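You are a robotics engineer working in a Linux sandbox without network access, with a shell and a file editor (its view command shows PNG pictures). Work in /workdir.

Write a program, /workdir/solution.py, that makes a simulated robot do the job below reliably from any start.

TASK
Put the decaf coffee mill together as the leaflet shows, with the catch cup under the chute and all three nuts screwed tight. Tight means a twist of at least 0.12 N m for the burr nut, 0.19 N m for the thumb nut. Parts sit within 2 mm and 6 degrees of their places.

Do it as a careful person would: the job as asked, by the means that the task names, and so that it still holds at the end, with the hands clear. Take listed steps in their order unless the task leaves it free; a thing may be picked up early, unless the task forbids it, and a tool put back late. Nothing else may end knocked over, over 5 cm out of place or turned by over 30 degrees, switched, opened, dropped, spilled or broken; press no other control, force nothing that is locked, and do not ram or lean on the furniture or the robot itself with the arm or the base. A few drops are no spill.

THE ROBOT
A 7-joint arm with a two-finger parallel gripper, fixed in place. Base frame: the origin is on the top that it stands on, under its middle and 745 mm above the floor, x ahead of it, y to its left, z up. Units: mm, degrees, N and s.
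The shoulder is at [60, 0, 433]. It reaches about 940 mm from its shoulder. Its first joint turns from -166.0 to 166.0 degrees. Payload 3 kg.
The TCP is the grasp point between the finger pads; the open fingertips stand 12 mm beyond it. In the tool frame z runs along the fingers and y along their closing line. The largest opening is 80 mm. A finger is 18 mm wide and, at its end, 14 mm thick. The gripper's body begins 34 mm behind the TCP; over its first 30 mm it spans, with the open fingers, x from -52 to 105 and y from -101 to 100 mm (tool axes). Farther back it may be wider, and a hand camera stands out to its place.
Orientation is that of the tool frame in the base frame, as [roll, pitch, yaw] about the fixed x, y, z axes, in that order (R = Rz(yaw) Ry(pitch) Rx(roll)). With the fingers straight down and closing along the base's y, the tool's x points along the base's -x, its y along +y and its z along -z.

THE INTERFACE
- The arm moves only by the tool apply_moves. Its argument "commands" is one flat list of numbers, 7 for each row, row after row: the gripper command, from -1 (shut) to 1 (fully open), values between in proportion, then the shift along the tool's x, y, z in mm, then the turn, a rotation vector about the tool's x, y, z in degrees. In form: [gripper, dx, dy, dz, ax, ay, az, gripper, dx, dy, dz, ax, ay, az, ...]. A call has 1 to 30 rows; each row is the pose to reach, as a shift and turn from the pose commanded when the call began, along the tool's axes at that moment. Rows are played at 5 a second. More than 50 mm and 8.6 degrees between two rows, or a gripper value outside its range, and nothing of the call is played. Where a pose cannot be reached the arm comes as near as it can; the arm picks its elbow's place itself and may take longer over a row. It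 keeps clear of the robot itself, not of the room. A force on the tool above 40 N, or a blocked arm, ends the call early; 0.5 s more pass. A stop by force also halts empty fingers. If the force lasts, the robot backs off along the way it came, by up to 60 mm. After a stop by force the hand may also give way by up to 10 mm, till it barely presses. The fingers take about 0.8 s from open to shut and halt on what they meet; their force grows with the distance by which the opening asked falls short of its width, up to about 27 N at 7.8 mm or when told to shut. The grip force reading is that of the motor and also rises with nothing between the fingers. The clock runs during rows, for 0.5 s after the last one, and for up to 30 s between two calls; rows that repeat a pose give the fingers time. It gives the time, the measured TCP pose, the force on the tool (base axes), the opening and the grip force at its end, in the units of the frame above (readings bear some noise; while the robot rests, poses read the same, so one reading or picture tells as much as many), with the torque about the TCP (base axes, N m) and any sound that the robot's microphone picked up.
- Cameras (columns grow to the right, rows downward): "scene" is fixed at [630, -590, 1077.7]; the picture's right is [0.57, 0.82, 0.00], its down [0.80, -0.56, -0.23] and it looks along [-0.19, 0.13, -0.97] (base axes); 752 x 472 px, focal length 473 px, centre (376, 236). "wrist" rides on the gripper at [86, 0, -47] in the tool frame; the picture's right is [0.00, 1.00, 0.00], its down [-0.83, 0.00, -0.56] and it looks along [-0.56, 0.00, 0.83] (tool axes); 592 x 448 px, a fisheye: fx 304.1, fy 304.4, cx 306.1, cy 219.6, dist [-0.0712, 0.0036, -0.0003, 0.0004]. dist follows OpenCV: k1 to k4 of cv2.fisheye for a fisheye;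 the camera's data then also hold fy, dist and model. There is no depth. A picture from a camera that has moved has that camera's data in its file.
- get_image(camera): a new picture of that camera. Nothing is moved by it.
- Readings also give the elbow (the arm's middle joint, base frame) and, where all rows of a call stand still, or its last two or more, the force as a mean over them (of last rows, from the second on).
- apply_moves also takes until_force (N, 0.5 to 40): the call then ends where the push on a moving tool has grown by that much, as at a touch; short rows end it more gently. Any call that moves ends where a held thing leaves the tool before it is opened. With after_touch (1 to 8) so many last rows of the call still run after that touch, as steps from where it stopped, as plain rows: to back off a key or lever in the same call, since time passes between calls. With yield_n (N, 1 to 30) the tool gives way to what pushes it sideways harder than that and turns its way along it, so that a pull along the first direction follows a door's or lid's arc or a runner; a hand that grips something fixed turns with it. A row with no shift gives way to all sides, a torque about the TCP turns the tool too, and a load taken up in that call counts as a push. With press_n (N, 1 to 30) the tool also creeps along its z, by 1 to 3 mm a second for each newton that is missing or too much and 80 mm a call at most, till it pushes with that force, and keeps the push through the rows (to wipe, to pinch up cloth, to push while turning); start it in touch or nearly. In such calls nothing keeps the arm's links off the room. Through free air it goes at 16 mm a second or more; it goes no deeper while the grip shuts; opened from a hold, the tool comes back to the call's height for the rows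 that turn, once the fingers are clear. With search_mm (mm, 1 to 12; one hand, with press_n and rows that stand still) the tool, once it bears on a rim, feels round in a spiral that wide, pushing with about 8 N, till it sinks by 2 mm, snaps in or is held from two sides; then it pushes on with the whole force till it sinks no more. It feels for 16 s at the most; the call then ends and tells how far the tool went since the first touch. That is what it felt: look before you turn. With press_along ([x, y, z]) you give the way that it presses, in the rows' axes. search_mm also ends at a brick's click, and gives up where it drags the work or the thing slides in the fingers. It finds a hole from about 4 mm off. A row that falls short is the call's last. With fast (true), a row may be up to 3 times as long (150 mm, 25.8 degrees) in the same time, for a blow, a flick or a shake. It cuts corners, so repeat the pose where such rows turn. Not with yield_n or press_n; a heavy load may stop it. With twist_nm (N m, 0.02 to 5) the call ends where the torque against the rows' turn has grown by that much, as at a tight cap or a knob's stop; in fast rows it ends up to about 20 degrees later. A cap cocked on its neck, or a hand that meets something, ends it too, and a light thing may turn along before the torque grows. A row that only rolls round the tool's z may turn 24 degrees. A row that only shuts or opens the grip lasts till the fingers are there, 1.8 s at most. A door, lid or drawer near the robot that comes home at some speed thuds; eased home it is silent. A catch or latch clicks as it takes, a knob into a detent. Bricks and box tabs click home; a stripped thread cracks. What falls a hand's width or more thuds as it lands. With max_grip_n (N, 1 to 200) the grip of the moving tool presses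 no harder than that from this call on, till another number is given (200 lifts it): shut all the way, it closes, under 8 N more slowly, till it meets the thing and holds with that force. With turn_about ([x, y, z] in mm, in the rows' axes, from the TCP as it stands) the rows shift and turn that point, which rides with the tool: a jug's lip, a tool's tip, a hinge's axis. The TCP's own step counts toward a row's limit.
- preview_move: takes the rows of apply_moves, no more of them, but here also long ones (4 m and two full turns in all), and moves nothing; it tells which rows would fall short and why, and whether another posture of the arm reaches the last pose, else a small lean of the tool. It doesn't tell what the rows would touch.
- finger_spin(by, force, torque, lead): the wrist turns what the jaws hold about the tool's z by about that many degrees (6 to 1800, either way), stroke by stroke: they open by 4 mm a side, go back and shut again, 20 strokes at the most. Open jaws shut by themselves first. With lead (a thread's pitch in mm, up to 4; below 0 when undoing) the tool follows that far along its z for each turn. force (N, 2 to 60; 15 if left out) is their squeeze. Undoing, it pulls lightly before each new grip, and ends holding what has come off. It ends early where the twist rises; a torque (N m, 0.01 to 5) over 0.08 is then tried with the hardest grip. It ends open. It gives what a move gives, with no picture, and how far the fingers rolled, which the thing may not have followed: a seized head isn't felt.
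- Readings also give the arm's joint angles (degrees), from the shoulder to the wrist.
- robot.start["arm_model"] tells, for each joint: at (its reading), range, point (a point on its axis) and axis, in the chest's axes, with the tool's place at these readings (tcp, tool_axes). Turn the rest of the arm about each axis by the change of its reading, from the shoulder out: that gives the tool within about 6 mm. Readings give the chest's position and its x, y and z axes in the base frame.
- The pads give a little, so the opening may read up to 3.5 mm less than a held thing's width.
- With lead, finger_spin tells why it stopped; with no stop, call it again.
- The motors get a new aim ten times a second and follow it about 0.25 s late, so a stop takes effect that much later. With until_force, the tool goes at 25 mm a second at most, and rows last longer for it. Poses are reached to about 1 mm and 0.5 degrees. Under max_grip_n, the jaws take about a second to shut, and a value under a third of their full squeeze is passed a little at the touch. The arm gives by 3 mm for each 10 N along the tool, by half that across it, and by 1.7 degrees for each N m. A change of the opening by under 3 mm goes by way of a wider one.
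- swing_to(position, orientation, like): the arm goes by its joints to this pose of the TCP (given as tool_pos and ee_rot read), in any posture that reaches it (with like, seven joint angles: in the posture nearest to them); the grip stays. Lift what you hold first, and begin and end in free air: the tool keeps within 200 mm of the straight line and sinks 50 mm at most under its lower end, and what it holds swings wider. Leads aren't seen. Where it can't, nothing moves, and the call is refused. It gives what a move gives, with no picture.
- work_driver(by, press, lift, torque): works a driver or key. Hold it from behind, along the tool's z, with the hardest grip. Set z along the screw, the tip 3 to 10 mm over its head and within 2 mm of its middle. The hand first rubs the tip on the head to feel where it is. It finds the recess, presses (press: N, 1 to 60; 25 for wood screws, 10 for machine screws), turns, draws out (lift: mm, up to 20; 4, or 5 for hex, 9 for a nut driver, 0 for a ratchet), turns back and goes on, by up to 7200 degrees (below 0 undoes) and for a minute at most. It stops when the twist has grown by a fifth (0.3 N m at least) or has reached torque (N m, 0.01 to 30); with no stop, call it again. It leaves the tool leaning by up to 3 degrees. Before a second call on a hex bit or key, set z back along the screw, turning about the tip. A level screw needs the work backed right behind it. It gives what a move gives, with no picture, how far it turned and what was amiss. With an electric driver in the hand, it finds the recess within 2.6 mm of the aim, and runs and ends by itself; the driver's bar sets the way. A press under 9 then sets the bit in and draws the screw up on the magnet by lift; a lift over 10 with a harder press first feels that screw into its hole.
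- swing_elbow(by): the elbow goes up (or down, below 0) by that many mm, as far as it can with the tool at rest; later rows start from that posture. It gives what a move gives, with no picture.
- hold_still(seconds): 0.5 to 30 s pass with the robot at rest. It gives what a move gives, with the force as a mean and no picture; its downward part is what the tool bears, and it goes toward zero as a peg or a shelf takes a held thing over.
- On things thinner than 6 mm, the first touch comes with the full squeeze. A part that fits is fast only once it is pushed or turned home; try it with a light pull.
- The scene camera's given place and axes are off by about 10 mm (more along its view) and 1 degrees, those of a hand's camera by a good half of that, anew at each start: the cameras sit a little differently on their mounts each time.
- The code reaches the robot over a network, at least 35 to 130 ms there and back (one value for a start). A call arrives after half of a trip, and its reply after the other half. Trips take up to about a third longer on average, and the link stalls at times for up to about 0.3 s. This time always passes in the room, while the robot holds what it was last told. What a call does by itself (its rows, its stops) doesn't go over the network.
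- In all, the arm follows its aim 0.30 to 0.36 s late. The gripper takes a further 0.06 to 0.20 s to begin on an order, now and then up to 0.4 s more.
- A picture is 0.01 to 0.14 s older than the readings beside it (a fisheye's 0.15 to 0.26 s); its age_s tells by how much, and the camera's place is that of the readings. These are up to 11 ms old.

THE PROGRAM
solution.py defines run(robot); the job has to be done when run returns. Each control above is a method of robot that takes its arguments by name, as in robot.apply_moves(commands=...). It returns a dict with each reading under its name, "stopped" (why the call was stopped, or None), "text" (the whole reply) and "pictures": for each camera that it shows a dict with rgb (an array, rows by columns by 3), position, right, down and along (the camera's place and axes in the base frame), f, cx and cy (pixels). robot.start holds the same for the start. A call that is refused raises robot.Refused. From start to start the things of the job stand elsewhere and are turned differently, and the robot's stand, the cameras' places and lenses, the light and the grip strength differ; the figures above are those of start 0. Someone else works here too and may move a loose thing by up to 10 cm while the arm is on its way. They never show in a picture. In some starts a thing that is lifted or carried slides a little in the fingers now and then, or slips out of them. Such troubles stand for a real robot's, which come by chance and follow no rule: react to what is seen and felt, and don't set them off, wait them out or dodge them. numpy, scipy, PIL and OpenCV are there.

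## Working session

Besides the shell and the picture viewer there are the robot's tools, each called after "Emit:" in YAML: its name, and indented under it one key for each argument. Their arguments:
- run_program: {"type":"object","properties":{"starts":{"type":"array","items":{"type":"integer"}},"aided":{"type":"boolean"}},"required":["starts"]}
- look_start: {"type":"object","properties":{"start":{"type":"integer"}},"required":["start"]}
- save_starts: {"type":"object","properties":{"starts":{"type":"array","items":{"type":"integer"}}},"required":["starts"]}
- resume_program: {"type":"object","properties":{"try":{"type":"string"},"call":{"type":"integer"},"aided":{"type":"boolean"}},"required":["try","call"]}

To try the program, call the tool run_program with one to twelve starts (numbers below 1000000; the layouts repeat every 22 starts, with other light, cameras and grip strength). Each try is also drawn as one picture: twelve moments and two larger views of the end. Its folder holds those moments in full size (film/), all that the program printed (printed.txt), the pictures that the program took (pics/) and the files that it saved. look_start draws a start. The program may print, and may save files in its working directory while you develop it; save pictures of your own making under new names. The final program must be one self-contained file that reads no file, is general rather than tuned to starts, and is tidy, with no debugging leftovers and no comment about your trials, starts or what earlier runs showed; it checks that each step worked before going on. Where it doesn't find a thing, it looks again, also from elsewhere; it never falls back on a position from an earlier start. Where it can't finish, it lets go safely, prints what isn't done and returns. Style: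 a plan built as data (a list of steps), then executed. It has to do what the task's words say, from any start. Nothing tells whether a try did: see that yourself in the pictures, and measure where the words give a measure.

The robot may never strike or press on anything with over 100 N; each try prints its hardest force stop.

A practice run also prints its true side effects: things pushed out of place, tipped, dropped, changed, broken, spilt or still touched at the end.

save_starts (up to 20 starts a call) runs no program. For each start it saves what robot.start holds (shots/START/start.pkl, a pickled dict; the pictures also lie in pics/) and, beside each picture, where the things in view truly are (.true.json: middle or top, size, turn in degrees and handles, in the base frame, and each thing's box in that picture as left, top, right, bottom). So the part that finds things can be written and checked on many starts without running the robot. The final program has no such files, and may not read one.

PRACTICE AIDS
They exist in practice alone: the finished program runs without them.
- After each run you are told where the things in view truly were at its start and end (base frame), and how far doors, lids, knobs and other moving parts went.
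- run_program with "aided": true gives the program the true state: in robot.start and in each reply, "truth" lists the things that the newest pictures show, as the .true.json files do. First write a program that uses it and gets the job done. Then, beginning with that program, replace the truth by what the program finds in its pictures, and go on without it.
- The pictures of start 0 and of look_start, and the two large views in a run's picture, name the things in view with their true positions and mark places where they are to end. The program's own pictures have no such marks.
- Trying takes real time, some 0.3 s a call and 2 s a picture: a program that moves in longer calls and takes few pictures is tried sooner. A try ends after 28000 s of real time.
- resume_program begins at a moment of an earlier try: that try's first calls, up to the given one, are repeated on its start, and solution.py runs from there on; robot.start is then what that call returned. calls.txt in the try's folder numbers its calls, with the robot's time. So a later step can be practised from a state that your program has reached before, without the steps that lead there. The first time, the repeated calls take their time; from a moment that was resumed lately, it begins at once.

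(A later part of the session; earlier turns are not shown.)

```bash
cd /workdir; cat src/d_sight.py src/e_find.py
```

```text
# ---------------------------------------------------------------------------------------------
# Pictures, and fitting models to them
# ---------------------------------------------------------------------------------------------

def sample(image, pixels):
    """The image between its pixels."""
    flat = np.clip(pixels.reshape(len(pixels), -1, 2), -9999, 9999).astype(np.float32)
    values = cv2.remap(image, flat, None, cv2.INTER_LINEAR)
    return values.reshape(pixels.shape[:-1] + image.shape[2:])


def redness(rgb):
    return np.log((rgb[..., 0] + 4.0) / (rgb[..., 2] + 4.0))


class View:
    """A picture with its camera. `mount` corrects the place that the robot gives for the camera."""

    BINS = 8

    def __init__(self, picture, mount=np.eye(4), opening=80):
        self.rgb = np.ascontiguousarray(picture["rgb"], np.uint8)
        self.size = np.array(self.rgb.shape[1::-1])
        axes = np.array([picture["right"], picture["down"], picture["along"]], float).T
        self.given = pose(picture["position"], Rotation.from_matrix(axes).as_matrix())
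        self.focal = np.array([picture["f"], picture.get("fy", picture["f"])])
        self.centre = np.array([picture["cx"], picture["cy"]])
        self.bend = np.r_[picture["dist"][::-1], 1] if "dist" in picture else None
        self.tool = self.given @ inverse(HAND_CAMERA)
        self.opening = opening
        self.edge_maps = {}
        self.remount(mount)
        self.cast = np.percentile(redness(self.rgb[self.free > 0][::50]), 70)

    def remount(self, mount):
        self.frame = self.given @ mount
        self.eye = self.frame[:3, 3]
        on_hand = self.bend is not None
        self.free = self.uncovered([Body(fingers(self.opening) + HAND_BODY[:1], self.tool)] * on_hand)

    def uncovered(self, bodies):
        """A mask of the pixels within the lens's circle that the bodies leave free."""
        grid = np.mgrid[1.5:self.size[1]:4, 1.5:self.size[0]:4][::-1].transpose(1, 2, 0)
        free = norm(grid - self.centre) < 0.97 * self.focal[0]
        far = self.eye + 2000 * self.rays(grid)
        for body in bodies:
            free[free] = ~body.hides(self.eye, far[free])
        free = cv2.resize(free.astype(np.uint8), tuple(self.size), interpolation=cv2.INTER_NEAREST)
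        return cv2.erode(free, np.ones((9, 9)), borderValue=0)

    def project(self, points, frame=None):
        local = into(self.frame if frame is None else frame, points)
        if self.bend is None:
            scale = 1 / np.maximum(local[..., 2], 1e-3)
        else:
            across = np.maximum(norm(local[..., :2]), 1e-9)
            theta = np.minimum(np.arctan2(across, local[..., 2]), 1.5)
            scale = theta * np.polyval(self.bend, theta * theta) / across
        return local[..., :2] * scale[..., None] * self.focal + self.centre

    def rays(self, pixels):
        flat = (pixels - self.centre) / self.focal
        out = np.maximum(norm(flat), 1e-9)
        theta = np.arctan(out)
        for _ in range(0 if self.bend is None else 8):
            theta = out / np.polyval(self.bend, theta * theta)
        local = np.concatenate([flat * (np.sin(theta) / out)[..., None], np.cos(theta)[..., None]], -1)
        return local @ self.frame[:3, :3].T

    def index(self, pixels):
        column, row = np.moveaxis(np.clip(pixels + 0.5, 0, self.size - 1).astype(np.int32), -1, 0)
        return row, column

    def shows(self, points, screens=()):
        """Which points are in the picture, hidden neither by the hand nor by the screening bodies."""
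        seen = self.free[self.index(self.project(points))] > 0
        for body in screens:
            seen[seen] = ~body.hides(self.eye, points[seen])
        return seen

    def tint(self, points):
        """How much redder than blue the points look, rid of the camera's cast."""
        return redness(self.rgb[self.index(self.project(points))]) - self.cast

    def warm(self, points):
        return self.tint(points) > 0.14

    def grain(self, point):
        """The size of a pixel at that point."""
        return norm(point - self.eye) / self.focal[0]

    def trace(self, body, spacing, screens=()):
        """A body's visible outline: its points, their pixels and the normals in the picture."""
        step = spacing * self.grain(body.middle)
        points, along = outline(body.solids, into(body.frame, self.eye), step)
        points, along = carry(body.frame, points), along @ body.frame[:3, :3].T
        seen = self.shows(points, screens)
        points, along = points[seen], along[seen]
        pixels = self.project(points)
        return points, pixels, unit(self.project(points + 0.1 * along) - pixels)[:, ::-1] * (1, -1)

    def edge_map(self, slack):
        """For each direction, how clearly an edge runs within `slack` pixels, from 0 to 255."""
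        if slack not in self.edge_maps:
            image = cv2.GaussianBlur(self.rgb.astype(np.float32), (0, 0), 0.7)
            dx, dy = (cv2.Scharr(image, -1, *order) / 32 for order in ((1, 0), (0, 1)))
            level = 1.5 + cv2.blur(image.mean(axis=2), (5, 5)) / 40
            strongest = np.sqrt(np.sum(dx * dx + dy * dy, axis=2)) + 1e-3
            crisp = np.clip(strongest / cv2.dilate(strongest, np.ones((3, 3))), 0, 1) ** 4
            excess = np.maximum(strongest - 0.5 * cv2.blur(np.minimum(strongest, 3 * level), (9, 9)), 0)
            clear = crisp * excess ** 2 / (excess ** 2 + level ** 2)
            maps = []
            for way in heading(180 * np.arange(self.BINS) / self.BINS).astype(np.float32):
                agree = np.clip(norm(dx * way[0] + dy * way[1]) / strongest / 0.97, 0, 1) ** 8
                wide = cv2.dilate(255 * clear * agree, np.ones((2 * slack + 1,) * 2))
                maps.append(cv2.GaussianBlur(wide, (0, 0), 0.4 + 0.4 * slack).astype(np.uint8))
            self.edge_maps[slack] = np.array(maps)
        return self.edge_maps[slack]

    def evidence(self, pixels, normals, slack):
        bins = np.round(bearing(normals.T) * self.BINS / 180).astype(int) % self.BINS
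        return self.edge_map(slack)[(bins, *self.index(pixels))].sum(axis=-1) / 255

    def edge_votes(self, body, shifts, slack, spacing, screens=()):
        """The edge evidence summed along the body's outline for each shift, and the most possible."""
        points, pixels, normals = self.trace(body, spacing, screens)
        if body.reach < 0.3 * norm(body.middle - self.eye):
            moved = self.project(body.middle + shifts) - self.project(body.middle)
            pixels = pixels.astype(np.float32) + moved[:, None].astype(np.float32)
        else:
            pixels = self.project(points + shifts[:, None])
        return self.evidence(pixels, normals, slack), len(points)

    def nearest_edges(self, pixels, normals, span):
        """How far along each normal the likeliest edge lies, and a weight for how clear it is."""
        steps = np.arange(-span - 1, span + 1.01, 0.5)
        line = pixels[:, None] + steps[:, None] * normals[:, None]
        side = (normals[:, ::-1] * (1, -1))[:, None]
        profile = np.mean([sample(self.rgb, line + k * side) for k in (-1.2, 0, 1.2)], axis=0)
        profile = ndimage.gaussian_filter1d(profile, 0.8, axis=1, mode="nearest")
        slope = norm(profile[:, 2:] - profile[:, :-2])
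        peak = (slope[:, 1:-1] >= slope[:, 2:]) & (slope[:, 1:-1] > slope[:, :-2])
        merit = peak * np.sqrt(slope[:, 1:-1]) * np.exp(-0.5 * (steps[2:-2] / (0.6 * span)) ** 2)
        best, rows = merit.argmax(axis=1), np.arange(len(pixels))
        before, top, after = (slope[rows, best + k] for k in range(3))
        shift = np.clip(0.25 * (before - after) / np.minimum(before - 2 * top + after, -1e-6), -0.5, 0.5)
        level = 1.5 + profile.mean(axis=(1, 2)) / 40
        return steps[best + 2] + shift, peak.any(axis=1) * np.clip((top / level - 0.6) / 1.5, 0, 1)


class Body:
    """Solids at a pose in the base frame."""

    def __init__(self, solids, frame=np.eye(4)):
        self.solids, self.frame = solids, frame
        self.middles = carry(self.frame, [solid.middle for solid in self.solids])
        self.reaches = np.array([solid.reach for solid in self.solids])
        self.middle = self.middles[0]
        self.reach = np.max(norm(self.middles - self.middle) + self.reaches)

    def hides(self, eye, points):
        rays, toward = unit(points - eye), self.middles - eye
        miss = np.sum(toward ** 2, axis=1) - np.maximum(rays @ toward.T, 0) ** 2
        near = [solid for solid, met in zip(self.solids, (miss < self.reaches ** 2).any(axis=0)) if met]
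        if not near:
            return np.zeros(len(points), bool)
        return hidden(near, into(self.frame, eye), into(self.frame, points))

    def clearance(self, points, radii, enough):
        """The least gap between the body and the balls, or `enough` if that is less."""
        low, high = points.min(axis=0), points.max(axis=0)
        apart = norm(self.middles - np.clip(self.middles, low, high)) - self.reaches - radii.max()
        for k in np.flatnonzero(apart < enough):
            near = norm(points - self.middles[k]) - radii < self.reaches[k] + enough
            if near.any():
                gaps = self.solids[k].distance(into(self.frame, points[near])) - radii[near]
                enough = min(enough, gaps.min())
        return enough


def edge_score(views, body, shifts=np.zeros((1, 3)), slack=1, spacing=3, screens=()):
    """The share of the body's outline that the pictures show as edges, for each shift."""
    votes, most = zip(*[view.edge_votes(body, shifts, slack, spacing, screens) for view in views])
    return np.sum(votes, axis=0) / (sum(most) + 30 / spacing)


def edge_equations(view, body, span, screens=(), spacing=2.5, search=0):
    """For the outline's points: how many pixels each lies off its edge, how that changes as the
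    point moves, and its weight. The outline as a whole may first move by `search` pixels."""
    points, pixels, normals = view.trace(body, spacing, screens)
    if not len(points):
        return points, points, np.zeros(0), np.zeros(0)
    slopes = np.stack([np.sum((view.project(points + 0.01 * axis) - pixels) * normals, axis=1)
                       for axis in (X, Y, Z)], axis=1) / 0.01
    moves = lattice(around(search, 1.5), around(search, 1.5)).reshape(-1, 2)
    move = moves[view.evidence(pixels + moves[:, None], normals, 2).argmax()] if search else moves[0]
    misses, weights = view.nearest_edges(pixels + move, normals, span)
    return points, slopes, misses + normals @ move, weights


def motion_terms(frame, points, slopes):
    """The same slopes for a shift and a turn (degrees) in the axes of a frame."""
    slopes = slopes @ frame[:3, :3]
    return np.hstack([slopes, np.radians(np.cross(into(frame, points), slopes))])


def robust_step(terms, misses, weights, scale, stiffness, strain=0):
    """The step that cancels the misses, with no regard to outliers, held back by springs."""
    step = np.zeros(terms.shape[1])
    for widen in (3, 2, 1.5, 1, 1, 1):
        trust = weights / (1 + ((misses - terms @ step) / (widen * scale)) ** 2) ** 2
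        step = np.linalg.solve(terms.T @ (terms * trust[:, None]) + np.diag(stiffness),
                               terms.T @ (trust * misses) - stiffness * strain)
    return step


def level_shift(view, body, screens):
    """The level shift that puts the body's outline on the picture's edges."""
    shift = np.zeros(3)
    for span in (4, 3, 2, 1.5):
        _, slopes, misses, weights = edge_equations(view, Body(body.solids, pose(shift) @ body.frame), span, screens)
        shift[:2] += robust_step(slopes[:, :2], misses, weights, 0.25 * span, np.array([30, 30]), shift[:2])
    return shift


def calibrate(views, mill, mount):
    """Fits the mill's pose and the hand camera's mount together."""
    for span, search in ((6, 18), (5, 12), (4, 6), (3, 3), (2, 0), (2, 0), (1.5, 0), (1.5, 0)):
        rows = []
        for view, solids in itertools.product(views, (MILL, BOARD)):
            screens = [Body(MILL, mill), Body(ROBOT_PLATE)] if solids is BOARD else []
            points, slopes, misses, weights = edge_equations(view, Body(solids, mill), span, screens, 4, search)
            rows.append((np.hstack([motion_terms(mill, points, slopes)[:, [0, 1, 5]],
                                    -motion_terms(view.frame, points, slopes)]), misses, weights))
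        terms, misses, weights = map(np.concatenate, zip(*rows))
        step = robust_step(terms, misses, weights, 0.25 * span, np.array([1, 1, 5, 5, 5, 5, 50, 50, 50]))
        mill, mount = mill @ pose((*step[:2], 0)) @ turn(Z, step[2]), mount @ nudge(step[3:])
        for view in views:
            view.remount(mount)
    return mill, mount


def find_board(views):
    """The pose of the blue board's middle, up to a half turn; None if too little of it shows."""
    cell, half = 5, 1100
    ground = lattice(np.arange(-half, half + 1, cell), np.arange(-half, half + 1, cell), [BOARD_TOP])[:, :, 0]
    blue, seen = np.zeros((2, *ground.shape[:2]), np.float32)
    for view in views:
        weight = view.shows(ground) / view.grain(ground) ** 3
        blue += weight * (view.tint(ground) < -0.35)
        seen += weight
    evidence = np.where(seen > 0, np.minimum(2 * blue / (seen + 1e-9), 1) - 0.3, 0).astype(np.float32)
    length, depth = (2 * BOARD_HALF[:2] / cell).astype(int) | 1
    best, frame = 0.3, None
    for yaw in np.arange(0, 180, 1.0):
        at = (carry(turn(Z, yaw), ground)[..., 1::-1] + half) / cell
        score = cv2.blur(sample(evidence, at), (depth, length))
        if score.max() > best:
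            best, frame = score.max(), turn(Z, yaw) @ pose(ground.reshape(-1, 3)[score.argmax()] * (1, 1, 0))
    return frame


def best_standing(views, solids, frame, xs, ys, yaws, slack, spacing):
    """The score and pose at which the solids match best, among shifts and turns on the table."""
    shifts = lattice(xs, ys, [0]).reshape(-1, 3) @ frame[:3, :3].T
    found = []
    for yaw in yaws:
        scores = edge_score(views, Body(solids, frame @ turn(Z, yaw)), shifts, slack, spacing)
        found.append((scores.max(), pose(shifts[scores.argmax()]) @ frame @ turn(Z, yaw)))
    return max(found, key=lambda entry: entry[0])


def find_mill(views, board):
    """The mill's rough pose on the board."""
    tries = [best_standing(views, MILL, board @ turn(Z, half_turn) @ pose(-BOARD_MIDDLE),
                           around(24, 4), around(24, 4), (-2, 0, 2), 3, 6) for half_turn in (0, 180)]
    return max(tries, key=lambda entry: entry[0])[1]


def find_leaflet(views, mill):
    """The score and pose of the leaflet that stands behind the board."""
    tries = [best_standing(views, LEAFLET, mill @ pose((x, 290, 0)), around(60, 10), around(130, 8),
                           around(30, 2), 3, 14) for x in around(480, 120)]
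    tries = [best_standing(views, LEAFLET, frame, around(12, 2), around(12, 2), around(3, 0.5), 1, 8)
             for _, frame in tries]
    return max(tries, key=lambda entry: entry[0])


def find_table(views, mill):
    """The table's top, whose front edge runs along the board."""
    rim = [Box((-500, 0, -1), (500, 1, 0))]
    edge = best_standing(views, rim, mill @ pose((0, -310, 0)), [0], around(80, 1), [0], 1, 8)[1]
    return Body([Box((-900, 0, -30), (900, 800, 0))], edge)


# ---------------------------------------------------------------------------------------------
# Finding the parts
# ---------------------------------------------------------------------------------------------

SURE, LIKELY = 0.85, 0.7     # scores of a match; a part in plain sight has about 1


class Part(Body):
    """A part at a pose, with how well the pictures bear that out."""

    def __init__(self, kind, frame, score=0.0):
        super().__init__(kind.solids, frame)
        self.kind, self.score = kind, score
        self.tilt = angle_between(frame[:3, 2], Z)

    def moved(self, motion):
        """After a shift and a turn about its middle, both along the base's axes."""
        return Part(self.kind, pose(self.middle) @ motion @ pose(-self.middle) @ self.frame, self.score)

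    def turned(self, motion):
        """After a turn about its middle, along its own axes."""
        return Part(self.kind, self.frame @ pose(self.kind.middle) @ motion @ pose(-self.kind.middle), self.score)

    def rests_level(self):
        """Whether it lies as it would on level ground."""
        return min(abs(self.tilt - rest) for rest in self.kind.rests) < 1

    def gap_to(self, bodies):
        return clearance(bodies, self.frame, self.kind.skin, 0, 30)

    def rated(self, views, screens=()):
        score = edge_score(views, self, screens=screens)[0]
        points = carry(self.frame, self.kind.skin[::3])
        warm = np.concatenate([view.warm(points[view.shows(points, screens)]) for view in views])
        agrees = (warm.sum() > 0.4 * len(warm)) == self.kind.warm
        return Part(self.kind, self.frame, score / self.kind.clarity * (1 if agrees else 0.6))

    def fitted(self, views, spans=(4, 3, 2, 2, 1.5), screens=(), stiffness=(1, 1, 1, 0.1, 0.1, 0.1), axes=np.eye(3)):
        """Moved so that its outline lies on the pictures' edges. The stiffness holds it back in
        each shift and turn along the axes."""
        part, strain, stiffness = self, np.zeros(6), np.array(stiffness)
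        for span in spans:
            equations = [edge_equations(view, part, span, screens) for view in views]
            points, slopes, misses, weights = map(np.concatenate, zip(*equations))
            terms = motion_terms(pose(part.middle, axes), points, slopes)
            step = robust_step(terms, misses, weights, 0.25 * span, stiffness, 0.2 * strain)
            part, strain = part.moved(nudge(np.r_[axes @ step[:3], axes @ step[3:]])), strain + step
        return part.rated(views, screens)


class Spot:
    """A place where a part may lie, with the pictures that show it best and the ground under it."""

    HALF = 150

    def __init__(self, place, views, bodies, count=5):
        self.place, self.bodies, self.views = place, bodies, []
        merits = {view: view.grain(place) ** -2 for view in views if view.shows(place[None], bodies)[0]}
        while merits and len(self.views) < count:
            best = max(merits, key=merits.get)
            self.views.append(best)
            merits = {view: merit * min(0.3 + angle_between(view.eye - place, best.eye - place) / 40, 1)
                      for view, merit in merits.items() if view is not best}
        patch = place + lattice(around(15, 3), around(15, 3), [0]).reshape(-1, 3)
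        self.warmth = np.sum([view.warm(patch).mean() / len(self.views) for view in self.views])
        cells = lattice(around(self.HALF, 2), around(self.HALF, 2), [0])[:, :, 0] + place * (1, 1, 0)
        sky = place + 1e4 * Z
        self.ground = np.zeros(cells.shape[:2], np.float32)
        for body in bodies:
            for solid, middle in zip(body.solids, body.middles):
                if solid not in PEGS and middle[2] < place[2] + 5 and norm(middle - place) < solid.reach + 80:
                    share = solid.hit(into(body.frame, sky), (cells.reshape(-1, 3) - sky) @ body.frame[:3, :3])
                    heights = (1 - share.reshape(self.ground.shape)) * sky[2]
                    self.ground = np.maximum(self.ground, np.where(heights < place[2] + 15, heights, 0))

    def may_hold(self, kind):
        return bool(self.views) and (self.warmth > 0.12 if kind.warm else self.warmth < 0.4)

    def ground_under(self, points):
        cell = np.clip((points[..., :2] - self.place[:2] + self.HALF + 1) / 2, 0, self.HALF).astype(int)
        return self.ground[cell[..., 0], cell[..., 1]]

    def slid(self, part, radius, slack):
        """The part at the place on the ground, within the radius, where it matches best."""
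        grain = np.mean([view.grain(self.place) for view in self.views])
        steps = around(radius, (1 + slack) * grain)
        shifts = lattice(steps, steps, [0]).reshape(-1, 3)
        shifts = shifts[norm(shifts) <= radius + 1]
        hull = carry(part.frame, part.kind.hull)
        hull = hull[hull[:, 2] < hull[:, 2].min() + 14]
        shifts[:, 2] = np.max(self.ground_under(hull + shifts[:, None]) - hull[:, 2], axis=1)
        scores = edge_score(self.views[:4], part, shifts, slack, max(3, 0.18 * part.kind.reach / grain))
        return Part(part.kind, pose(shifts[scores.argmax()]) @ part.frame, scores.max())

    def spun(self, part, radius):
        """The part at the turn about its own axis at which it matches best."""
        step = 7.5 if part.kind.keyed else 45
        flips = [0] if part.kind.reversible else [0, 180]
        tries = [self.slid(part.turned(turn(X, flip) @ turn(Z, spin)), radius, 2 if part.kind.keyed else 0)
                 for spin in np.arange(0, part.kind.period, step) for flip in flips]
        return best_of(tries) or part

    def search(self, kind, tilts, radius):
        """The best match for a part of that kind at one of the tilts."""
        step = tilt_step(kind)
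        upright = Part(kind, pose(self.place - kind.middle))
        if kind.keyed:
            upright, radius = self.spun(upright, radius), 25
            upright = upright.turned(turn(Y, 180)) if upright.tilt > 90 else upright
        tries = [self.slid(upright.moved(turn(heading(way), tilt)), radius, 3)
                 for tilt in tilts for way in 360 * spaced(360 * np.sin(np.radians(tilt)), step)]
        tries = sorted(tries, key=lambda part: -part.score)[:6]
        tries = [self.spun(part, 4).fitted(self.views, (6, 4, 3), self.bodies) for part in tries]
        return best_of([self.settled(part) for part in sorted(tries, key=lambda part: -part.score)[:2]])

    def settled(self, part):
        """Fitted closely. A part that lies nearly as it would on level ground is taken to lie so."""
        if part.kind.reversible and part.tilt > 90:
            part = part.turned(turn(X, 180))
        part = part.fitted(self.views, screens=self.bodies)
        rest = min(part.kind.rests, key=lambda tilt: abs(tilt - part.tilt))
        level = part.moved(turn(unit(np.cross(Z, part.frame[:3, 2])), rest - part.tilt))
        if abs(rest - part.tilt) < 10 and abs(self.hover(level)) < 3:
            level = level.moved(pose(-self.hover(level) * Z))
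            level = level.fitted(self.views, (2, 1.5, 1.5), self.bodies, (1, 1, 1e7, 1e7, 1e7, 0.1))
            part = level if level.score > part.score - 0.03 else part
        if abs(self.hover(part)) > 4 or part.gap_to(self.bodies) < -3:
            part.score *= 0.7
        return part

    def hover(self, part):
        """How high the part is over the ground."""
        hull = carry(part.frame, part.kind.hull)
        ground = np.min([self.ground_under(hull + side) for side in 2 * heading(np.arange(45, 360, 90))], axis=0)
        return np.min(hull[:, 2] - ground)


def best_of(parts):
    return max(parts, key=lambda part: part.score, default=None)


def tilt_step(kind):
    return np.clip(500 / kind.solids[0].reach, 12, 22)


def likely_tilts(kind, tier):
    """Upright, then as it may rest on level ground, then leaning, then anyhow."""
    rests = [tilt for tilt in kind.rests[1:] if tilt <= 90 or not kind.reversible]
    anyhow = np.arange(0, 90 if kind.reversible else 180, tilt_step(kind))
    return ([0], rests + list(anyhow[1:3]), anyhow[3:])[tier]


def raised_places(views, mill, area, table, outlined, covered):
    """Places within the area (low and high corner in the mill's frame) at which the pictures agree
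    on edges above the ground that no known body accounts for. The clearest come first."""
    cell = 2
    grid = carry(mill, lattice(*[np.arange(area[0][k], area[1][k], cell) for k in (0, 1)], [0])[:, :, 0])
    size = grid.shape[1::-1]
    coarse = cv2.resize(grid, None, fx=0.2, fy=0.2, interpolation=cv2.INTER_AREA)
    layers = []
    for view in views:
        known = view.uncovered([table])
        for body in outlined + [table]:
            known[view.index(view.trace(body, 1)[1])] = 1
        free = view.free * view.uncovered(covered) * (1 - cv2.dilate(known, np.ones((9, 9))))
        weight = np.minimum((view.eye[2] / norm(coarse - view.eye) / view.grain(coarse)) ** 2, 1.5)
        layers.append((view, cv2.resize(weight, size)[..., None].astype(np.float32),
                       np.dstack([view.edge_map(1).max(axis=0) / 255 * free, free]).astype(np.float32)))
    relief, height = np.zeros((2, *grid.shape[:2]))
    for z in np.arange(area[0][2], area[1][2], cell):
        sums = sum(weight * sample(image, cv2.resize(view.project(coarse + z * Z).astype(np.float32), size))
                   for view, weight, image in layers)
        score = sums[..., 0] / (sums[..., 1] + 0.6) - 0.3
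        better = score > relief
        points = grid[better] + z * Z
        better[better] = np.min([solid.distance(into(body.frame, points))
                                 for body in outlined for solid in body.solids], axis=0) > 4
        relief[better], height[better] = score[better], z
    relief = np.minimum(relief, 2 * ndimage.median_filter(relief, 9, mode="constant"))
    smooth, height = (cv2.GaussianBlur(image, (0, 0), 8 / cell) for image in (relief, relief * height))
    peaks = (smooth == ndimage.maximum_filter(smooth, 30 // cell)) & (smooth > 0.04)
    places = grid[peaks] + (height[peaks] / smooth[peaks])[:, None] * Z
    return places[np.argsort(-smooth[peaks])]


def identify(spots, kinds, least):
    """The parts of those kinds that lie at the spots."""
    kinds, found, tries = list(kinds), [], []
    for tier in range(3):
        for spot in spots:
            if not any(covers(part, spot.place) for part in found):
                tries += [spot.search(kind, likely_tilts(kind, tier), 6 + 0.8 * kind.solids[0].reach)
                          for kind in set(kinds) if spot.may_hold(kind)]
        for part in sorted(tries, key=lambda part: (0.5 - part.score) * part.kind.clarity * part.kind.reach ** 0.5):
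            enough = least if tier == 2 else max(least, SURE)
            if part.kind in kinds and part.score > enough and not any(overlap(part, other) for other in found):
                kinds.remove(part.kind)
                found.append(part)
    return found


def covers(part, place):
    """Whether the place lies within the part as seen from above."""
    points = np.vstack([carry(part.frame, part.kind.skin * share) for share in ((1, 1, 1), (0.6, 0.6, 1), (0.2, 0.2, 1))])
    return norm((points - place)[:, :2]).min() < 6


def overlap(part, other):
    return covers(other, part.middle) or covers(part, other.middle) or part.gap_to([other]) < -2.5
```

```bash
cd /workdir; cat src/f_arm.py src/g_cell.py
```

```text
# ---------------------------------------------------------------------------------------------
# The arm: kinematics, free space and moves
# ---------------------------------------------------------------------------------------------

class Trouble(Exception):
    """Something did not go as planned."""


class Kinematics:
    """The arm's joints as robot.start describes them. All methods take many postures at once."""

    MARGIN = np.array([4, 4, 4, 2, 4, 3, 4])         # how far the joints have to stay from their ends
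    ROOM = np.array([15, 15, 15, 8, 8, 12, 18])      # and how far they like to
    FLIP = 155

    def __init__(self, start):
        model, chest = start["arm_model"], np.array(start["chest position"])
        self.at, (self.low, self.high) = np.array(model["at"]), np.array(model["range"]).T
        self.points, self.axes = np.array(model["point"]) + chest, unit(model["axis"])
        axes = Rotation.from_matrix(np.array(model["tool_axes"]).T).as_matrix()
        self.tool = pose(model["tcp"] + chest, axes)
        elbow, wrist, axis = self.points[3], self.points[4], self.axes
        balls = [(2, self.points[2] - k * axis[2], 70) for k in (0, 100)]
        balls += [(3, elbow + k * axis[3], 68) for k in (-55, 55)]
        balls += [(4, wrist - k * axis[4], 62) for k in (384, 300, 220)]
        balls += [(4, wrist - k * axis[4] + out * axis[5], r) for k, out, r in ((160, 45, 50), (80, 75, 45), (0, 75, 55))]
        balls += [(5, wrist, 58)]
        balls += [(6, carry(self.tool, (x, 0, z)), r)
                  for x, z, r in ((0, -240, 52), (0, -195, 52), (0, -145, 48), (-55, -130, 34))]
        self.ball_links, self.ball_points, self.ball_radii = map(np.array, zip(*balls))

    def links(self, joints):
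        """How each link has moved from the described posture."""
        joints = np.atleast_2d(joints)
        turns = Rotation.from_rotvec(((joints - self.at)[..., None] * self.axes).reshape(-1, 3), degrees=True)
        steps = np.tile(np.eye(4), (len(joints), 7, 1, 1))
        steps[..., :3, :3] = turns.as_matrix().reshape(-1, 7, 3, 3)
        steps[..., :3, 3] = self.points - np.einsum("njab,jb->nja", steps[..., :3, :3], self.points)
        for k in range(1, 7):
            steps[:, k] = steps[:, k - 1] @ steps[:, k]
        return steps

    def tools(self, joints):
        return self.links(joints)[:, 6] @ self.tool

    def balls(self, joints):
        links = self.links(joints)[:, self.ball_links]
        return np.einsum("njab,jb->nja", links[..., :3, :3], self.ball_points) + links[..., :3, 3]

    def seeds(self, tools, flip):
        """Rough postures for the tool poses, with the wrist straight (0) or turned over (1, -1)."""
        out = tools[:, :3, 3] - 210 * tools[:, :3, 2] - self.points[1]
        seeds = np.where(norm(out)[:, None] < 380, [0, 0, 0, 160, 0, 20, 0.0], [0, 20, 0, 115, 0, 55, 0])
        if flip:
            seeds[:] = -35 * flip, 14, 42 * flip, 149, self.FLIP * flip, -22, -150 * flip
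        yaw = np.degrees(np.arctan2(tools[:, 1, 0] + tools[:, 0, 1], tools[:, 0, 0] - tools[:, 1, 1]))
        dead = (self.low[6] + self.high[6]) / 2 - 180
        seeds[:, 0] += bearing(out.T)
        seeds[:, 6] = (seeds[:, 6] + bearing(out.T) + 180 - yaw - dead) % 360 + dead
        return seeds

    def refine(self, tools, joints, rounds=6):
        """Postures near the given ones for the tool poses, and which of them reach their pose."""
        low, high = self.low + self.MARGIN, self.high - self.MARGIN
        joints = np.clip(np.broadcast_to(joints, (len(tools), 7)), low, high)
        easy = np.outer(self.FLIP * np.round(joints[:, 4] / 200), np.eye(7)[4])
        for ease in [1.0] * rounds + [0.0] * 5:
            links = self.links(joints)
            now = links[:, 6] @ self.tool
            twist = Rotation.from_matrix(tools[:, :3, :3] @ now[:, :3, :3].transpose(0, 2, 1)).as_rotvec()
            miss = np.hstack([tools[:, :3, 3] - now[:, :3, 3], 300 * twist])
            axes = np.einsum("njab,jb->nja", links[..., :3, :3], self.axes)
            pivots = np.einsum("njab,jb->nja", links[..., :3, :3], self.points) + links[..., :3, 3]
            terms = np.radians(np.concatenate([np.cross(axes, now[:, None, :3, 3] - pivots), 300 * axes], 2))
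            cramped = joints - np.clip(joints, self.low + self.ROOM, self.high - self.ROOM)
            springs = ease * np.array([0, 0, 0.03, 0, 0.004, 0, 0])
            stops = ease * np.array([1, 1, 1, 4, 10, 1, 1]) / 20 * (cramped != 0)
            stuck = (1 - ease) * 100 * ((joints <= low) | (joints >= high))
            matrix = terms @ terms.transpose(0, 2, 1) + (springs + stops + stuck + 0.03)[..., None] * np.eye(7)
            pull = terms @ miss[..., None] - (springs * (joints - easy) + stops * cramped)[..., None]
            step = np.linalg.solve(matrix, pull)[..., 0]
            joints = np.clip(joints + step / np.maximum(np.abs(step).max(axis=1) / 20, 1)[:, None], low, high)
        return joints, (norm(miss) < 0.5) & (np.abs(self.elbow_lean(joints)) < 35) & (joints[:, 3] > 36)

    def solve(self, tools):
        """Postures with the elbow up for the tool poses, and which of them reach their pose. Where
        the elbow can't bend enough, close to the shoulder, the wrist turns over."""
        tools = np.asarray(tools).reshape(-1, 4, 4)
        joints, reached = self.refine(tools, self.seeds(tools, 0), 16)
        for flip in (1, -1):
            close = np.flatnonzero((joints[:, 3] > 165) | (np.abs(joints[:, 4]) > 100))
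            if len(close):
                flipped, better = self.refine(tools[close], self.seeds(tools[close], flip), 10)
                better &= ~reached[close] | (self.strain(flipped) < self.strain(joints[close]))
                joints[close[better]], reached[close[better]] = flipped[better], True
        return joints, reached

    @staticmethod
    def elbow_lean(joints):
        return np.degrees(np.arcsin(np.prod(np.sin(np.radians(joints[..., 1:3])), axis=-1)))

    def strain(self, joints):
        """Grows as a posture nears the joints' ends, leans the elbow or twists the forearm."""
        room = np.minimum(joints - self.low, self.high - joints) / (1.3 * self.ROOM)
        room[..., 3] = np.minimum(room[..., 3], (joints[..., 3] - 30) / 20)
        return (np.sum(np.maximum(1 - room, 0) ** 2, axis=-1) + (self.elbow_lean(joints) / 25) ** 2
                + (joints[..., 4] / 130) ** 2)


@functools.lru_cache(maxsize=64)
def hand_balls(opening, step):
    """The hand's surface as small balls, whose radius is the gap that it has to keep."""
    tips, body = skin(fingers(opening), step), skin(HAND_BODY, 1.5 * step + 3)
    return np.vstack([tips, body]), np.r_[np.full(len(tips), 0.8), np.full(len(body), 3.5)]


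def lowest(frames, points):
    """For each frame, the height of the lowest of the points."""
    return (frames[:, 2, :3] @ points.T).min(axis=1) + frames[:, 2, 3]


def clearance(bodies, frames, points, radii, enough):
    """The least gap between the bodies and the balls, which are put at each of the frames."""
    frames = np.asarray(frames).reshape(-1, 4, 4)
    radii = np.tile(np.broadcast_to(radii, len(points)), len(frames))
    points = (points @ frames[:, :3, :3].transpose(0, 2, 1) + frames[:, None, :3, 3]).reshape(-1, 3)
    for body in bodies:
        enough = body.clearance(points, radii, enough)
        if enough < -5:
            break
    return enough


class Arm:
    """The robot's controls, with its latest readings and the pose that it was last told to take."""

    def __init__(self, robot):
        self.robot = robot
        self.asked, self.aim, self.bias = 80, np.eye(4), np.eye(4)
        self.read(robot.start)

    def read(self, reply):
        axes = Rotation.from_euler("xyz", reply["ee_rot"], degrees=True).as_matrix()
        self.tool = self.bias @ pose(reply["tool_pos"], axes)
        self.joints = np.array(reply["joint angles"])
        self.opening = reply["gripper_width"]
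        self.force, self.torque = np.array(reply["contact_force"]), np.array(reply["wrist_torque"])
        self.stopped, self.text = reply["stopped"], reply["text"]
        if norm(offset(self.aim, self.tool)) > 2:
            self.aim = self.tool

    def call(self, control, aim, **arguments):
        try:
            reply = getattr(self.robot, control)(**arguments)
        except self.robot.Refused as refusal:
            raise Trouble(f"{control} was refused: {refusal}") from refusal
        self.aim = aim
        self.read(reply)

    def agree_with(self, view):
        """Rids the readings of the small shift by which they differ from the hand camera's place."""
        shift = pose(view.tool[:3, 3] - self.tool[:3, 3])
        self.bias, self.tool, self.aim = shift @ self.bias, shift @ self.tool, shift @ self.aim

    def play(self, steps, **options):
        rows = [[self.asked / 40 - 1, *step] for step in steps]
        self.call("apply_moves", self.aim @ nudge(steps[-1]), commands=np.ravel(rows).tolist(), **options)

    def line(self, goal, pace=10, **options):
        """Moves the tool straight to the goal, by about `pace` mm a row."""
        way = offset(self.aim, goal)
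        count = int(np.clip(np.ceil(max(norm(way[:3]) / pace, norm(way[3:]) / 5)), 1, 30))
        self.play([way * (k + 1) / count for k in range(count)], **options)

    def follow(self, poses, **options):
        self.play([offset(self.aim, tool) for tool in poses], **options)

    def rise(self, by):
        self.line(pose(by * Z) @ self.aim)

    def swing(self, goal, joints):
        angles = Rotation.from_matrix(goal[:3, :3]).as_euler("xyz", degrees=True)
        place = into(self.bias, goal[:3, 3])
        self.call("swing_to", goal, position=place.tolist(), orientation=angles.tolist(), like=joints.tolist())

    def press_down(self, force, **options):
        self.play([np.zeros(6)] * 5, press_n=force, press_along=(-self.tool[2, :3]).tolist(), **options)

    def spin(self, by, lead, torque):
        self.call("finger_spin", np.eye(4), by=by, lead=lead, torque=torque)
        self.asked = self.opening

    def grip(self, opening, force=200):
        self.asked = float(np.clip(opening, 0, 80))
        self.play([np.zeros(6)] * 2, max_grip_n=force)

    def rest(self, seconds):
        self.call("hold_still", self.aim, seconds=seconds)

    def picture(self, camera="wrist"):
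        self.rest(0.5)
        return self.robot.get_image(camera=camera)["pictures"][camera]


# ---------------------------------------------------------------------------------------------
# The workplace: what stands where, and how to get about in it
# ---------------------------------------------------------------------------------------------

class Workplace:
    """Knows the bodies around the arm, and takes the hand and its camera safely among them."""

    TRAVEL_GAP = 22

    def __init__(self, robot):
        self.arm = Arm(robot)
        self.kinematics = Kinematics(robot.start)
        self.mount = np.eye(4)
        self.mill = None
        self.table = Body([Box((-2000, -2000, -100), (2000, 2000, 0))])
        self.trunk = Body(ROBOT_TRUNK)
        self.fixed = [Body(ROBOT_PLATE)]
        self.unseen = 270
        self.loose, self.built = [], []
        self.load = None
        self.refused, self.tried = [], []

    def obstacles(self, but=()):
        bodies = [self.table, self.trunk] + self.fixed + self.built + self.loose
        return [body for body in bodies if body not in but]

    def screens(self, but=()):
        return [body for body in [self.trunk] + self.fixed + self.built + self.loose if body not in but]

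    def arm_gap(self, joints, obstacles=None):
        """The least gap round the links. They stay over the table and the robot's own plate, since
        walls may stand anywhere else."""
        balls, radii = self.kinematics.balls(joints), self.kinematics.ball_radii
        outer = self.kinematics.ball_links >= 5
        gap = self.trunk.clearance(balls[:, outer].reshape(-1, 3), np.tile(radii[outer], len(balls)), 30) + 8
        obstacles = [body for body in obstacles or self.obstacles() if body is not self.trunk]
        gap = clearance(obstacles, np.eye(4), balls.reshape(-1, 3), np.tile(radii, len(balls)), gap)
        if self.mill is not None:
            corners = into(self.mill, skin(ROBOT_PLATE[:1], 500))[:, :2]
            low, high = np.minimum(corners.min(axis=0), (-700, -600)), np.maximum(corners.max(axis=0), (640, 350))
            local = into(self.mill, balls)[..., :2]
            gap = min(gap, np.min(np.minimum(local - low, high - local).min(axis=2) - radii))
        return gap

    def travel_balls(self):
        points, radii = hand_balls(self.arm.opening, 10)
        if self.load is not None:
            held = carry(self.load.frame, skin(self.load.solids, 10))
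            points, radii = np.vstack([points, held]), np.r_[radii, np.ones(len(held))]
        return points, radii

    def swing_toll(self, start, end, balls, gap):
        """What a swing costs beyond its length: infinitely much if it is not free, and a good deal
        if it takes a load over the catch cup or toward the table's edge."""
        count = int(np.abs((end - start) * (1, 1, 0.6, 1, 0.5, 0.5, 0.25)).sum() / 1.5) + 3
        path = np.linspace(start, end, count)
        tools = self.kinematics.tools(path)
        places = tools[:, :3, 3]
        abroad = np.minimum(norm((places - places[0])[:, :2]), norm((places - places[-1])[:, :2])) > 40
        if (norm(places - np.linspace(places[0], places[-1], count)).max() > 130
                or np.any(lowest(tools[abroad], balls[0]) < self.unseen)
                or places[:, 2].min() < places[[0, -1], 2].min() - 25
                or self.arm_gap(path[1:]) <= 0
                or clearance(self.obstacles(), tools[1:], *balls, gap) < gap):
            return np.inf
        if self.load is None:
            return 0
        x, y, _ = into(self.mill, places[abroad]).T
        return 150 * np.any(np.hypot(x, y - CUP_Y) < 55) + 4 * np.max(-200 - y, initial=0)

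    def waypoints(self, joints):
        """Postures over the given one, and nearer to the middle of the arm's reach."""
        tool = self.kinematics.tools(joints)[0]
        out = (tool[:3, 3] - self.kinematics.points[0]) * (1, 1, 0)
        upright = aligning(tool[:3, 2], -Z)[:3, :3] @ tool[:3, :3]
        leans = [tool[:3, :3]] + [upright] * int(angle_between(tool[:3, 2], -Z) > 10)
        heights = [tool[2, 3] + 40] + [z for z in (170, 230, 290, 370) if z > tool[2, 3] + 60]
        inward, reached = self.kinematics.solve([
            pose((*(tool[:3, 3] + share * (520 - norm(out)) * unit(out))[:2], z), axes)
            for z in heights for share in (0.2, 0.5, 1) for axes in leans])
        over, close = self.kinematics.refine(np.array([pose(up * Z) @ tool for up in (30, 70, 120, 180, 250)]), joints)
        raised = joints - [(aside, back, 0, bend, 0, 0, 0) for back in (8, 18, 30)
                           for aside, bend in ((0, 0), (0, 15), (back, 5), (-back, 5))]
        return np.vstack([inward[reached], over[close], raised[raised[:, 3] > 36]])

    def route(self, goal, joints, gap):
        """The poses and postures of a short way to the goal that keeps the gap. A load goes low."""
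        ends = [self.arm.joints, joints]
        nodes = np.vstack(ends + [self.waypoints(posture) for posture in ends + [np.mean(ends, axis=0)]])
        tools = np.array([self.arm.tool, goal, *self.kinematics.tools(nodes[2:])])
        balls = self.travel_balls()
        gaps = [clearance(self.obstacles(), tool, *balls, gap + 4) - 4 for tool in tools]
        cost = 25 + norm((nodes[:, None] - nodes) * (1, 1, 1, 1, 0.6, 0.6, 0.4))
        cost += tools[:, 2, 3] / 4 * (self.load is not None)
        cost[:, [k for k in range(2, len(nodes)) if gaps[k] < 0.7 * gap or self.arm_gap(nodes[k]) < 5]] = np.inf
        for start, end in self.refused:
            cost[np.ix_(norm(nodes - start) < 10, norm(nodes - end) < 10)] = np.inf
        checked = set()
        for _ in range(500):
            total, before = dijkstra(cost, indices=0, return_predecessors=True)
            if np.isinf(total[1]):
                break
            way = [1]
            while way[0]:
                way.insert(0, before[way[0]])
            unchecked = [leg for leg in zip(way, way[1:]) if leg not in checked]
            if not unchecked:
                return [(tools[k], nodes[k]) for k in way[1:]]
            a, b = unchecked[0]
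            cost[a, b] += self.swing_toll(nodes[a], nodes[b], balls, min(gaps[a], gaps[b]))
            checked.add((a, b))
        return None

    def swing(self, goal, joints):
        """Goes straight by the joints, with a load in short stages. Tells whether the robot took them."""
        way = np.abs(joints - self.arm.joints) * (0.3, 1, 1, 1, 1, 2, 0.3)
        path = np.linspace(self.arm.joints, joints, 2 + (self.load is not None) * int(way.max() / 25))
        for tool, posture in zip([*self.kinematics.tools(path)[1:-1], goal], path[1:]):
            try:
                self.arm.swing(tool, posture)
            except Trouble:
                self.refused.append((self.arm.joints, joints))
                return False
            if self.arm.stopped:
                raise Trouble(f"the arm was stopped on its way: {self.arm.stopped}")
        return True

    def travel(self, goal, joints):
        """Takes the tool to the goal, by another way where the robot refuses one."""
        for _ in range(8):
            route = self.route(goal, joints, self.TRAVEL_GAP) or self.route(goal, joints, self.TRAVEL_GAP / 2)
            if route is None:
                break
            if all(self.swing(*stop) for stop in route):
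                return
        raise Trouble("there is no free way for the arm")

    def view(self):
        view = View(self.arm.picture(), self.mount, self.arm.opening)
        self.arm.agree_with(view)
        return view

    def look_at(self, target, distance, earlier=(), slant=15, but=(), roll_apart=0):
        """A picture of the target from about that distance and slant, from another side than the
        earlier views."""
        options = list(itertools.product((1, 1.25, 1.6, 2.1), (0, 15, 30, 45), range(0, 360, 30), range(0, 360, 45)))
        far, lean, side, roll = np.array([o for o in options if o[1] or not o[2]], float).T
        back = np.sin(np.radians(lean))[:, None] * heading(side) + np.cos(np.radians(lean))[:, None] * Z
        right = unit(np.cross(heading(roll), back))
        cameras = np.tile(np.eye(4), (len(far), 1, 1))
        cameras[:, :3] = np.stack([right, np.cross(right, back), -back, target + distance * far[:, None] * back], 2)
        tools = cameras @ inverse(HAND_CAMERA)
        balls = self.travel_balls()
        joints, reached = self.kinematics.solve(tools)
        reached &= lowest(tools, balls[0]) > self.unseen + 10
        cost = (4 * (far - 1) + np.abs(lean - slant) / 30 + (angle_between(tools[:, :3, 2], -Z) / 45) ** 2
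                + self.kinematics.strain(joints) + norm(joints - self.arm.joints) / 200)
        for view in earlier:
            cost += 4 * np.maximum(1 - angle_between(back, view.eye - target) / 40, 0)
            if roll_apart:
                cost += 3 * np.maximum(1 - angle_between(right, view.frame[:3, 0]) / roll_apart, 0)
        tries = 0
        for k in sorted(np.flatnonzero(reached), key=cost.__getitem__):
            if (any(body.hides(cameras[k, :3, 3], target[None])[0] for body in self.screens(but))
                    or clearance(self.obstacles(), tools[k], *balls, 30) < 28 or self.arm_gap(joints[k]) < 15):
                continue
            try:
                self.travel(tools[k], joints[k])
                return self.view()
            except Trouble:
                tries += 1
                if tries == 4:
                    break
        return None

    def look_round(self, target, distance, count, slant, but=(), roll_apart=0):
        """Pictures of the target from several sides."""
        views = []
        for _ in range(count):
            views += filter(None, [self.look_at(target, distance, views, slant, but, roll_apart)])
        return views

    def find_fixtures(self):
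        """Finds the board with the mill and the leaflet, and how the hand camera sits."""
        overview = [View(picture) for picture in self.arm.robot.start["pictures"].values()]
        board = find_board(overview)
        for side in (0, 50, -50, 100, -100):
            if board is None:
                overview += filter(None, [self.look_at(500 * heading(side), 450), View(self.arm.picture("scene"))])
                board = find_board(overview)
        if board is None:
            raise Trouble("the parts board was not found")
        views = []
        for x in (-200, 0, 200):
            views += filter(None, [self.look_at(carry(board, (x, 0, 0)), 430, views[-1:], roll_apart=60)])
        board = find_board(overview + views)
        if board is None or not views:
            raise Trouble("the parts board could not be looked at")
        self.mill, self.mount = calibrate(views, find_mill(views, board), self.mount)
        self.fixed += [Body(BOARD, self.mill), Body(PEGS + RESTS, self.mill), Body(MILL + SWITCH, self.mill)]
        for x in (-250, 50):
            views += filter(None, [self.look_at(carry(self.mill, (x, 170, 100)), 380, slant=25)])
        score, leaflet = find_leaflet(views, self.mill)
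        behind = Body([Box((-520, 130, 0), (100, 400, 270))], self.mill)
        self.fixed.append(Body(LEAFLET_STAND, leaflet) if score > 0.3 else behind)
        self.unseen = 95
        close = self.look_round(carry(self.mill, (0, -10, 140)), 190, 4, 30, self.fixed, 90)
        self.mill, self.mount = calibrate(views + close, self.mill, self.mount)
        if edge_score(close, Body(MILL, self.mill))[0] < 0.3:
            raise Trouble("the mill was not found")
        self.fixed[1:4] = [Body(body.solids, self.mill) for body in self.fixed[1:4]]
        return views + close

    def survey(self):
        """Pictures of the whole board and the table round it."""
        stations = [(x, -190) for x in around(360, 180)] + [(x, 70) for x in (400, 270, 130, -130, -270, -400)]
        views = [self.look_at(carry(self.mill, (x, y, 30)), 240, slant=10) for x, y in stations + [(0, 120)]]
        return list(filter(None, views))


class Finder:
    """Keeps track of the loose parts."""

    def __init__(self, workplace):
        self.workplace = workplace
        self.table = None

    def take_stock(self):
        views = self.workplace.find_fixtures() + self.workplace.survey()
        self.table = find_table(views, self.workplace.mill)
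        self.search(views, self.workplace.mill[:3, 3], 520)

    def missing(self):
        kinds = list(STOCK)
        for part in self.workplace.loose + self.workplace.built:
            kinds.remove(part.kind)
        return kinds

    def search(self, views, centre, half):
        """Looks for the missing parts round a place, and closely at whatever else stands there."""
        workplace, mill = self.workplace, self.workplace.mill
        x, y, _ = into(mill, centre)
        area = (x - half, max(y - half, into(mill, self.table.frame[:3, 3])[1]), 6), (x + half, min(y + half, 300), 96)
        covered = [body for body in workplace.screens() if body.frame is not mill] + [Body(MILL[2:] + SWITCH, mill)]
        places = raised_places(views, mill, area, self.table, [Body(BOARD + PEGS + RESTS + MILL[:2], mill)], covered)
        spots = [Spot(place, views, workplace.screens()) for place in places[:len(self.missing()) + 5]]
        workplace.loose += identify(spots, self.missing(), SURE)
        for spot in spots:
            if self.missing() and not any(covers(part, spot.place) for part in workplace.loose):
                close = Spot(spot.place, workplace.look_round(spot.place, 170, 3, 30), workplace.screens())
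                workplace.loose += identify([close], self.missing(), LIKELY)

    def examine(self, part):
        """Looks closely at a loose part and returns it as it lies now, or None if it is gone."""
        workplace, kind = self.workplace, part.kind
        views = workplace.look_round(part.middle, 120 + kind.reach, 3, 35, [part])
        workplace.loose.remove(part)
        spot = Spot(part.middle, views, workplace.screens())
        if not spot.views:
            return None
        tries = [spot.settled(part), spot.settled(part.turned(turn(X, 180)))]
        for tier in range(3):
            if best_of(tries).score < SURE or not best_of(tries).rests_level():
                tries.append(spot.search(kind, likely_tilts(kind, tier), 16))
        found = best_of(tries)
        if found.score < LIKELY:
            return None
        workplace.loose.insert(0, found)
        return found

    def find(self, kind, last_seen=None):
        """A loose part of that kind, freshly examined. If it is gone, it is looked for near where
        it was last seen, and then everywhere."""
        workplace = self.workplace
        for wide in (False, True, True, None):
            for part in [part for part in workplace.loose if part.kind is kind]:
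                found, last_seen = self.examine(part), part.middle
                if found is not None:
                    return found
            if wide:
                self.recount()
            elif wide is not None and last_seen is not None:
                centre = last_seen * (1, 1, 0) + 25 * Z
                self.search(workplace.look_round(centre, 250, 4, 25), centre, 150)
        raise Trouble(f"the {kind.name} was not found")

    def recount(self):
        """Looks everywhere anew, and forgets the parts that are no longer where they were."""
        workplace = self.workplace
        views = workplace.survey() + workplace.look_round(carry(workplace.mill, (0, 0, 40)), 330, 4, 35, workplace.screens())
        for part in list(workplace.loose):
            spot = Spot(part.middle, views, workplace.screens([part]))
            if spot.views and spot.settled(part).score < LIKELY:
                workplace.loose.remove(part)
        self.search(views, workplace.mill[:3, 3], 620)
```

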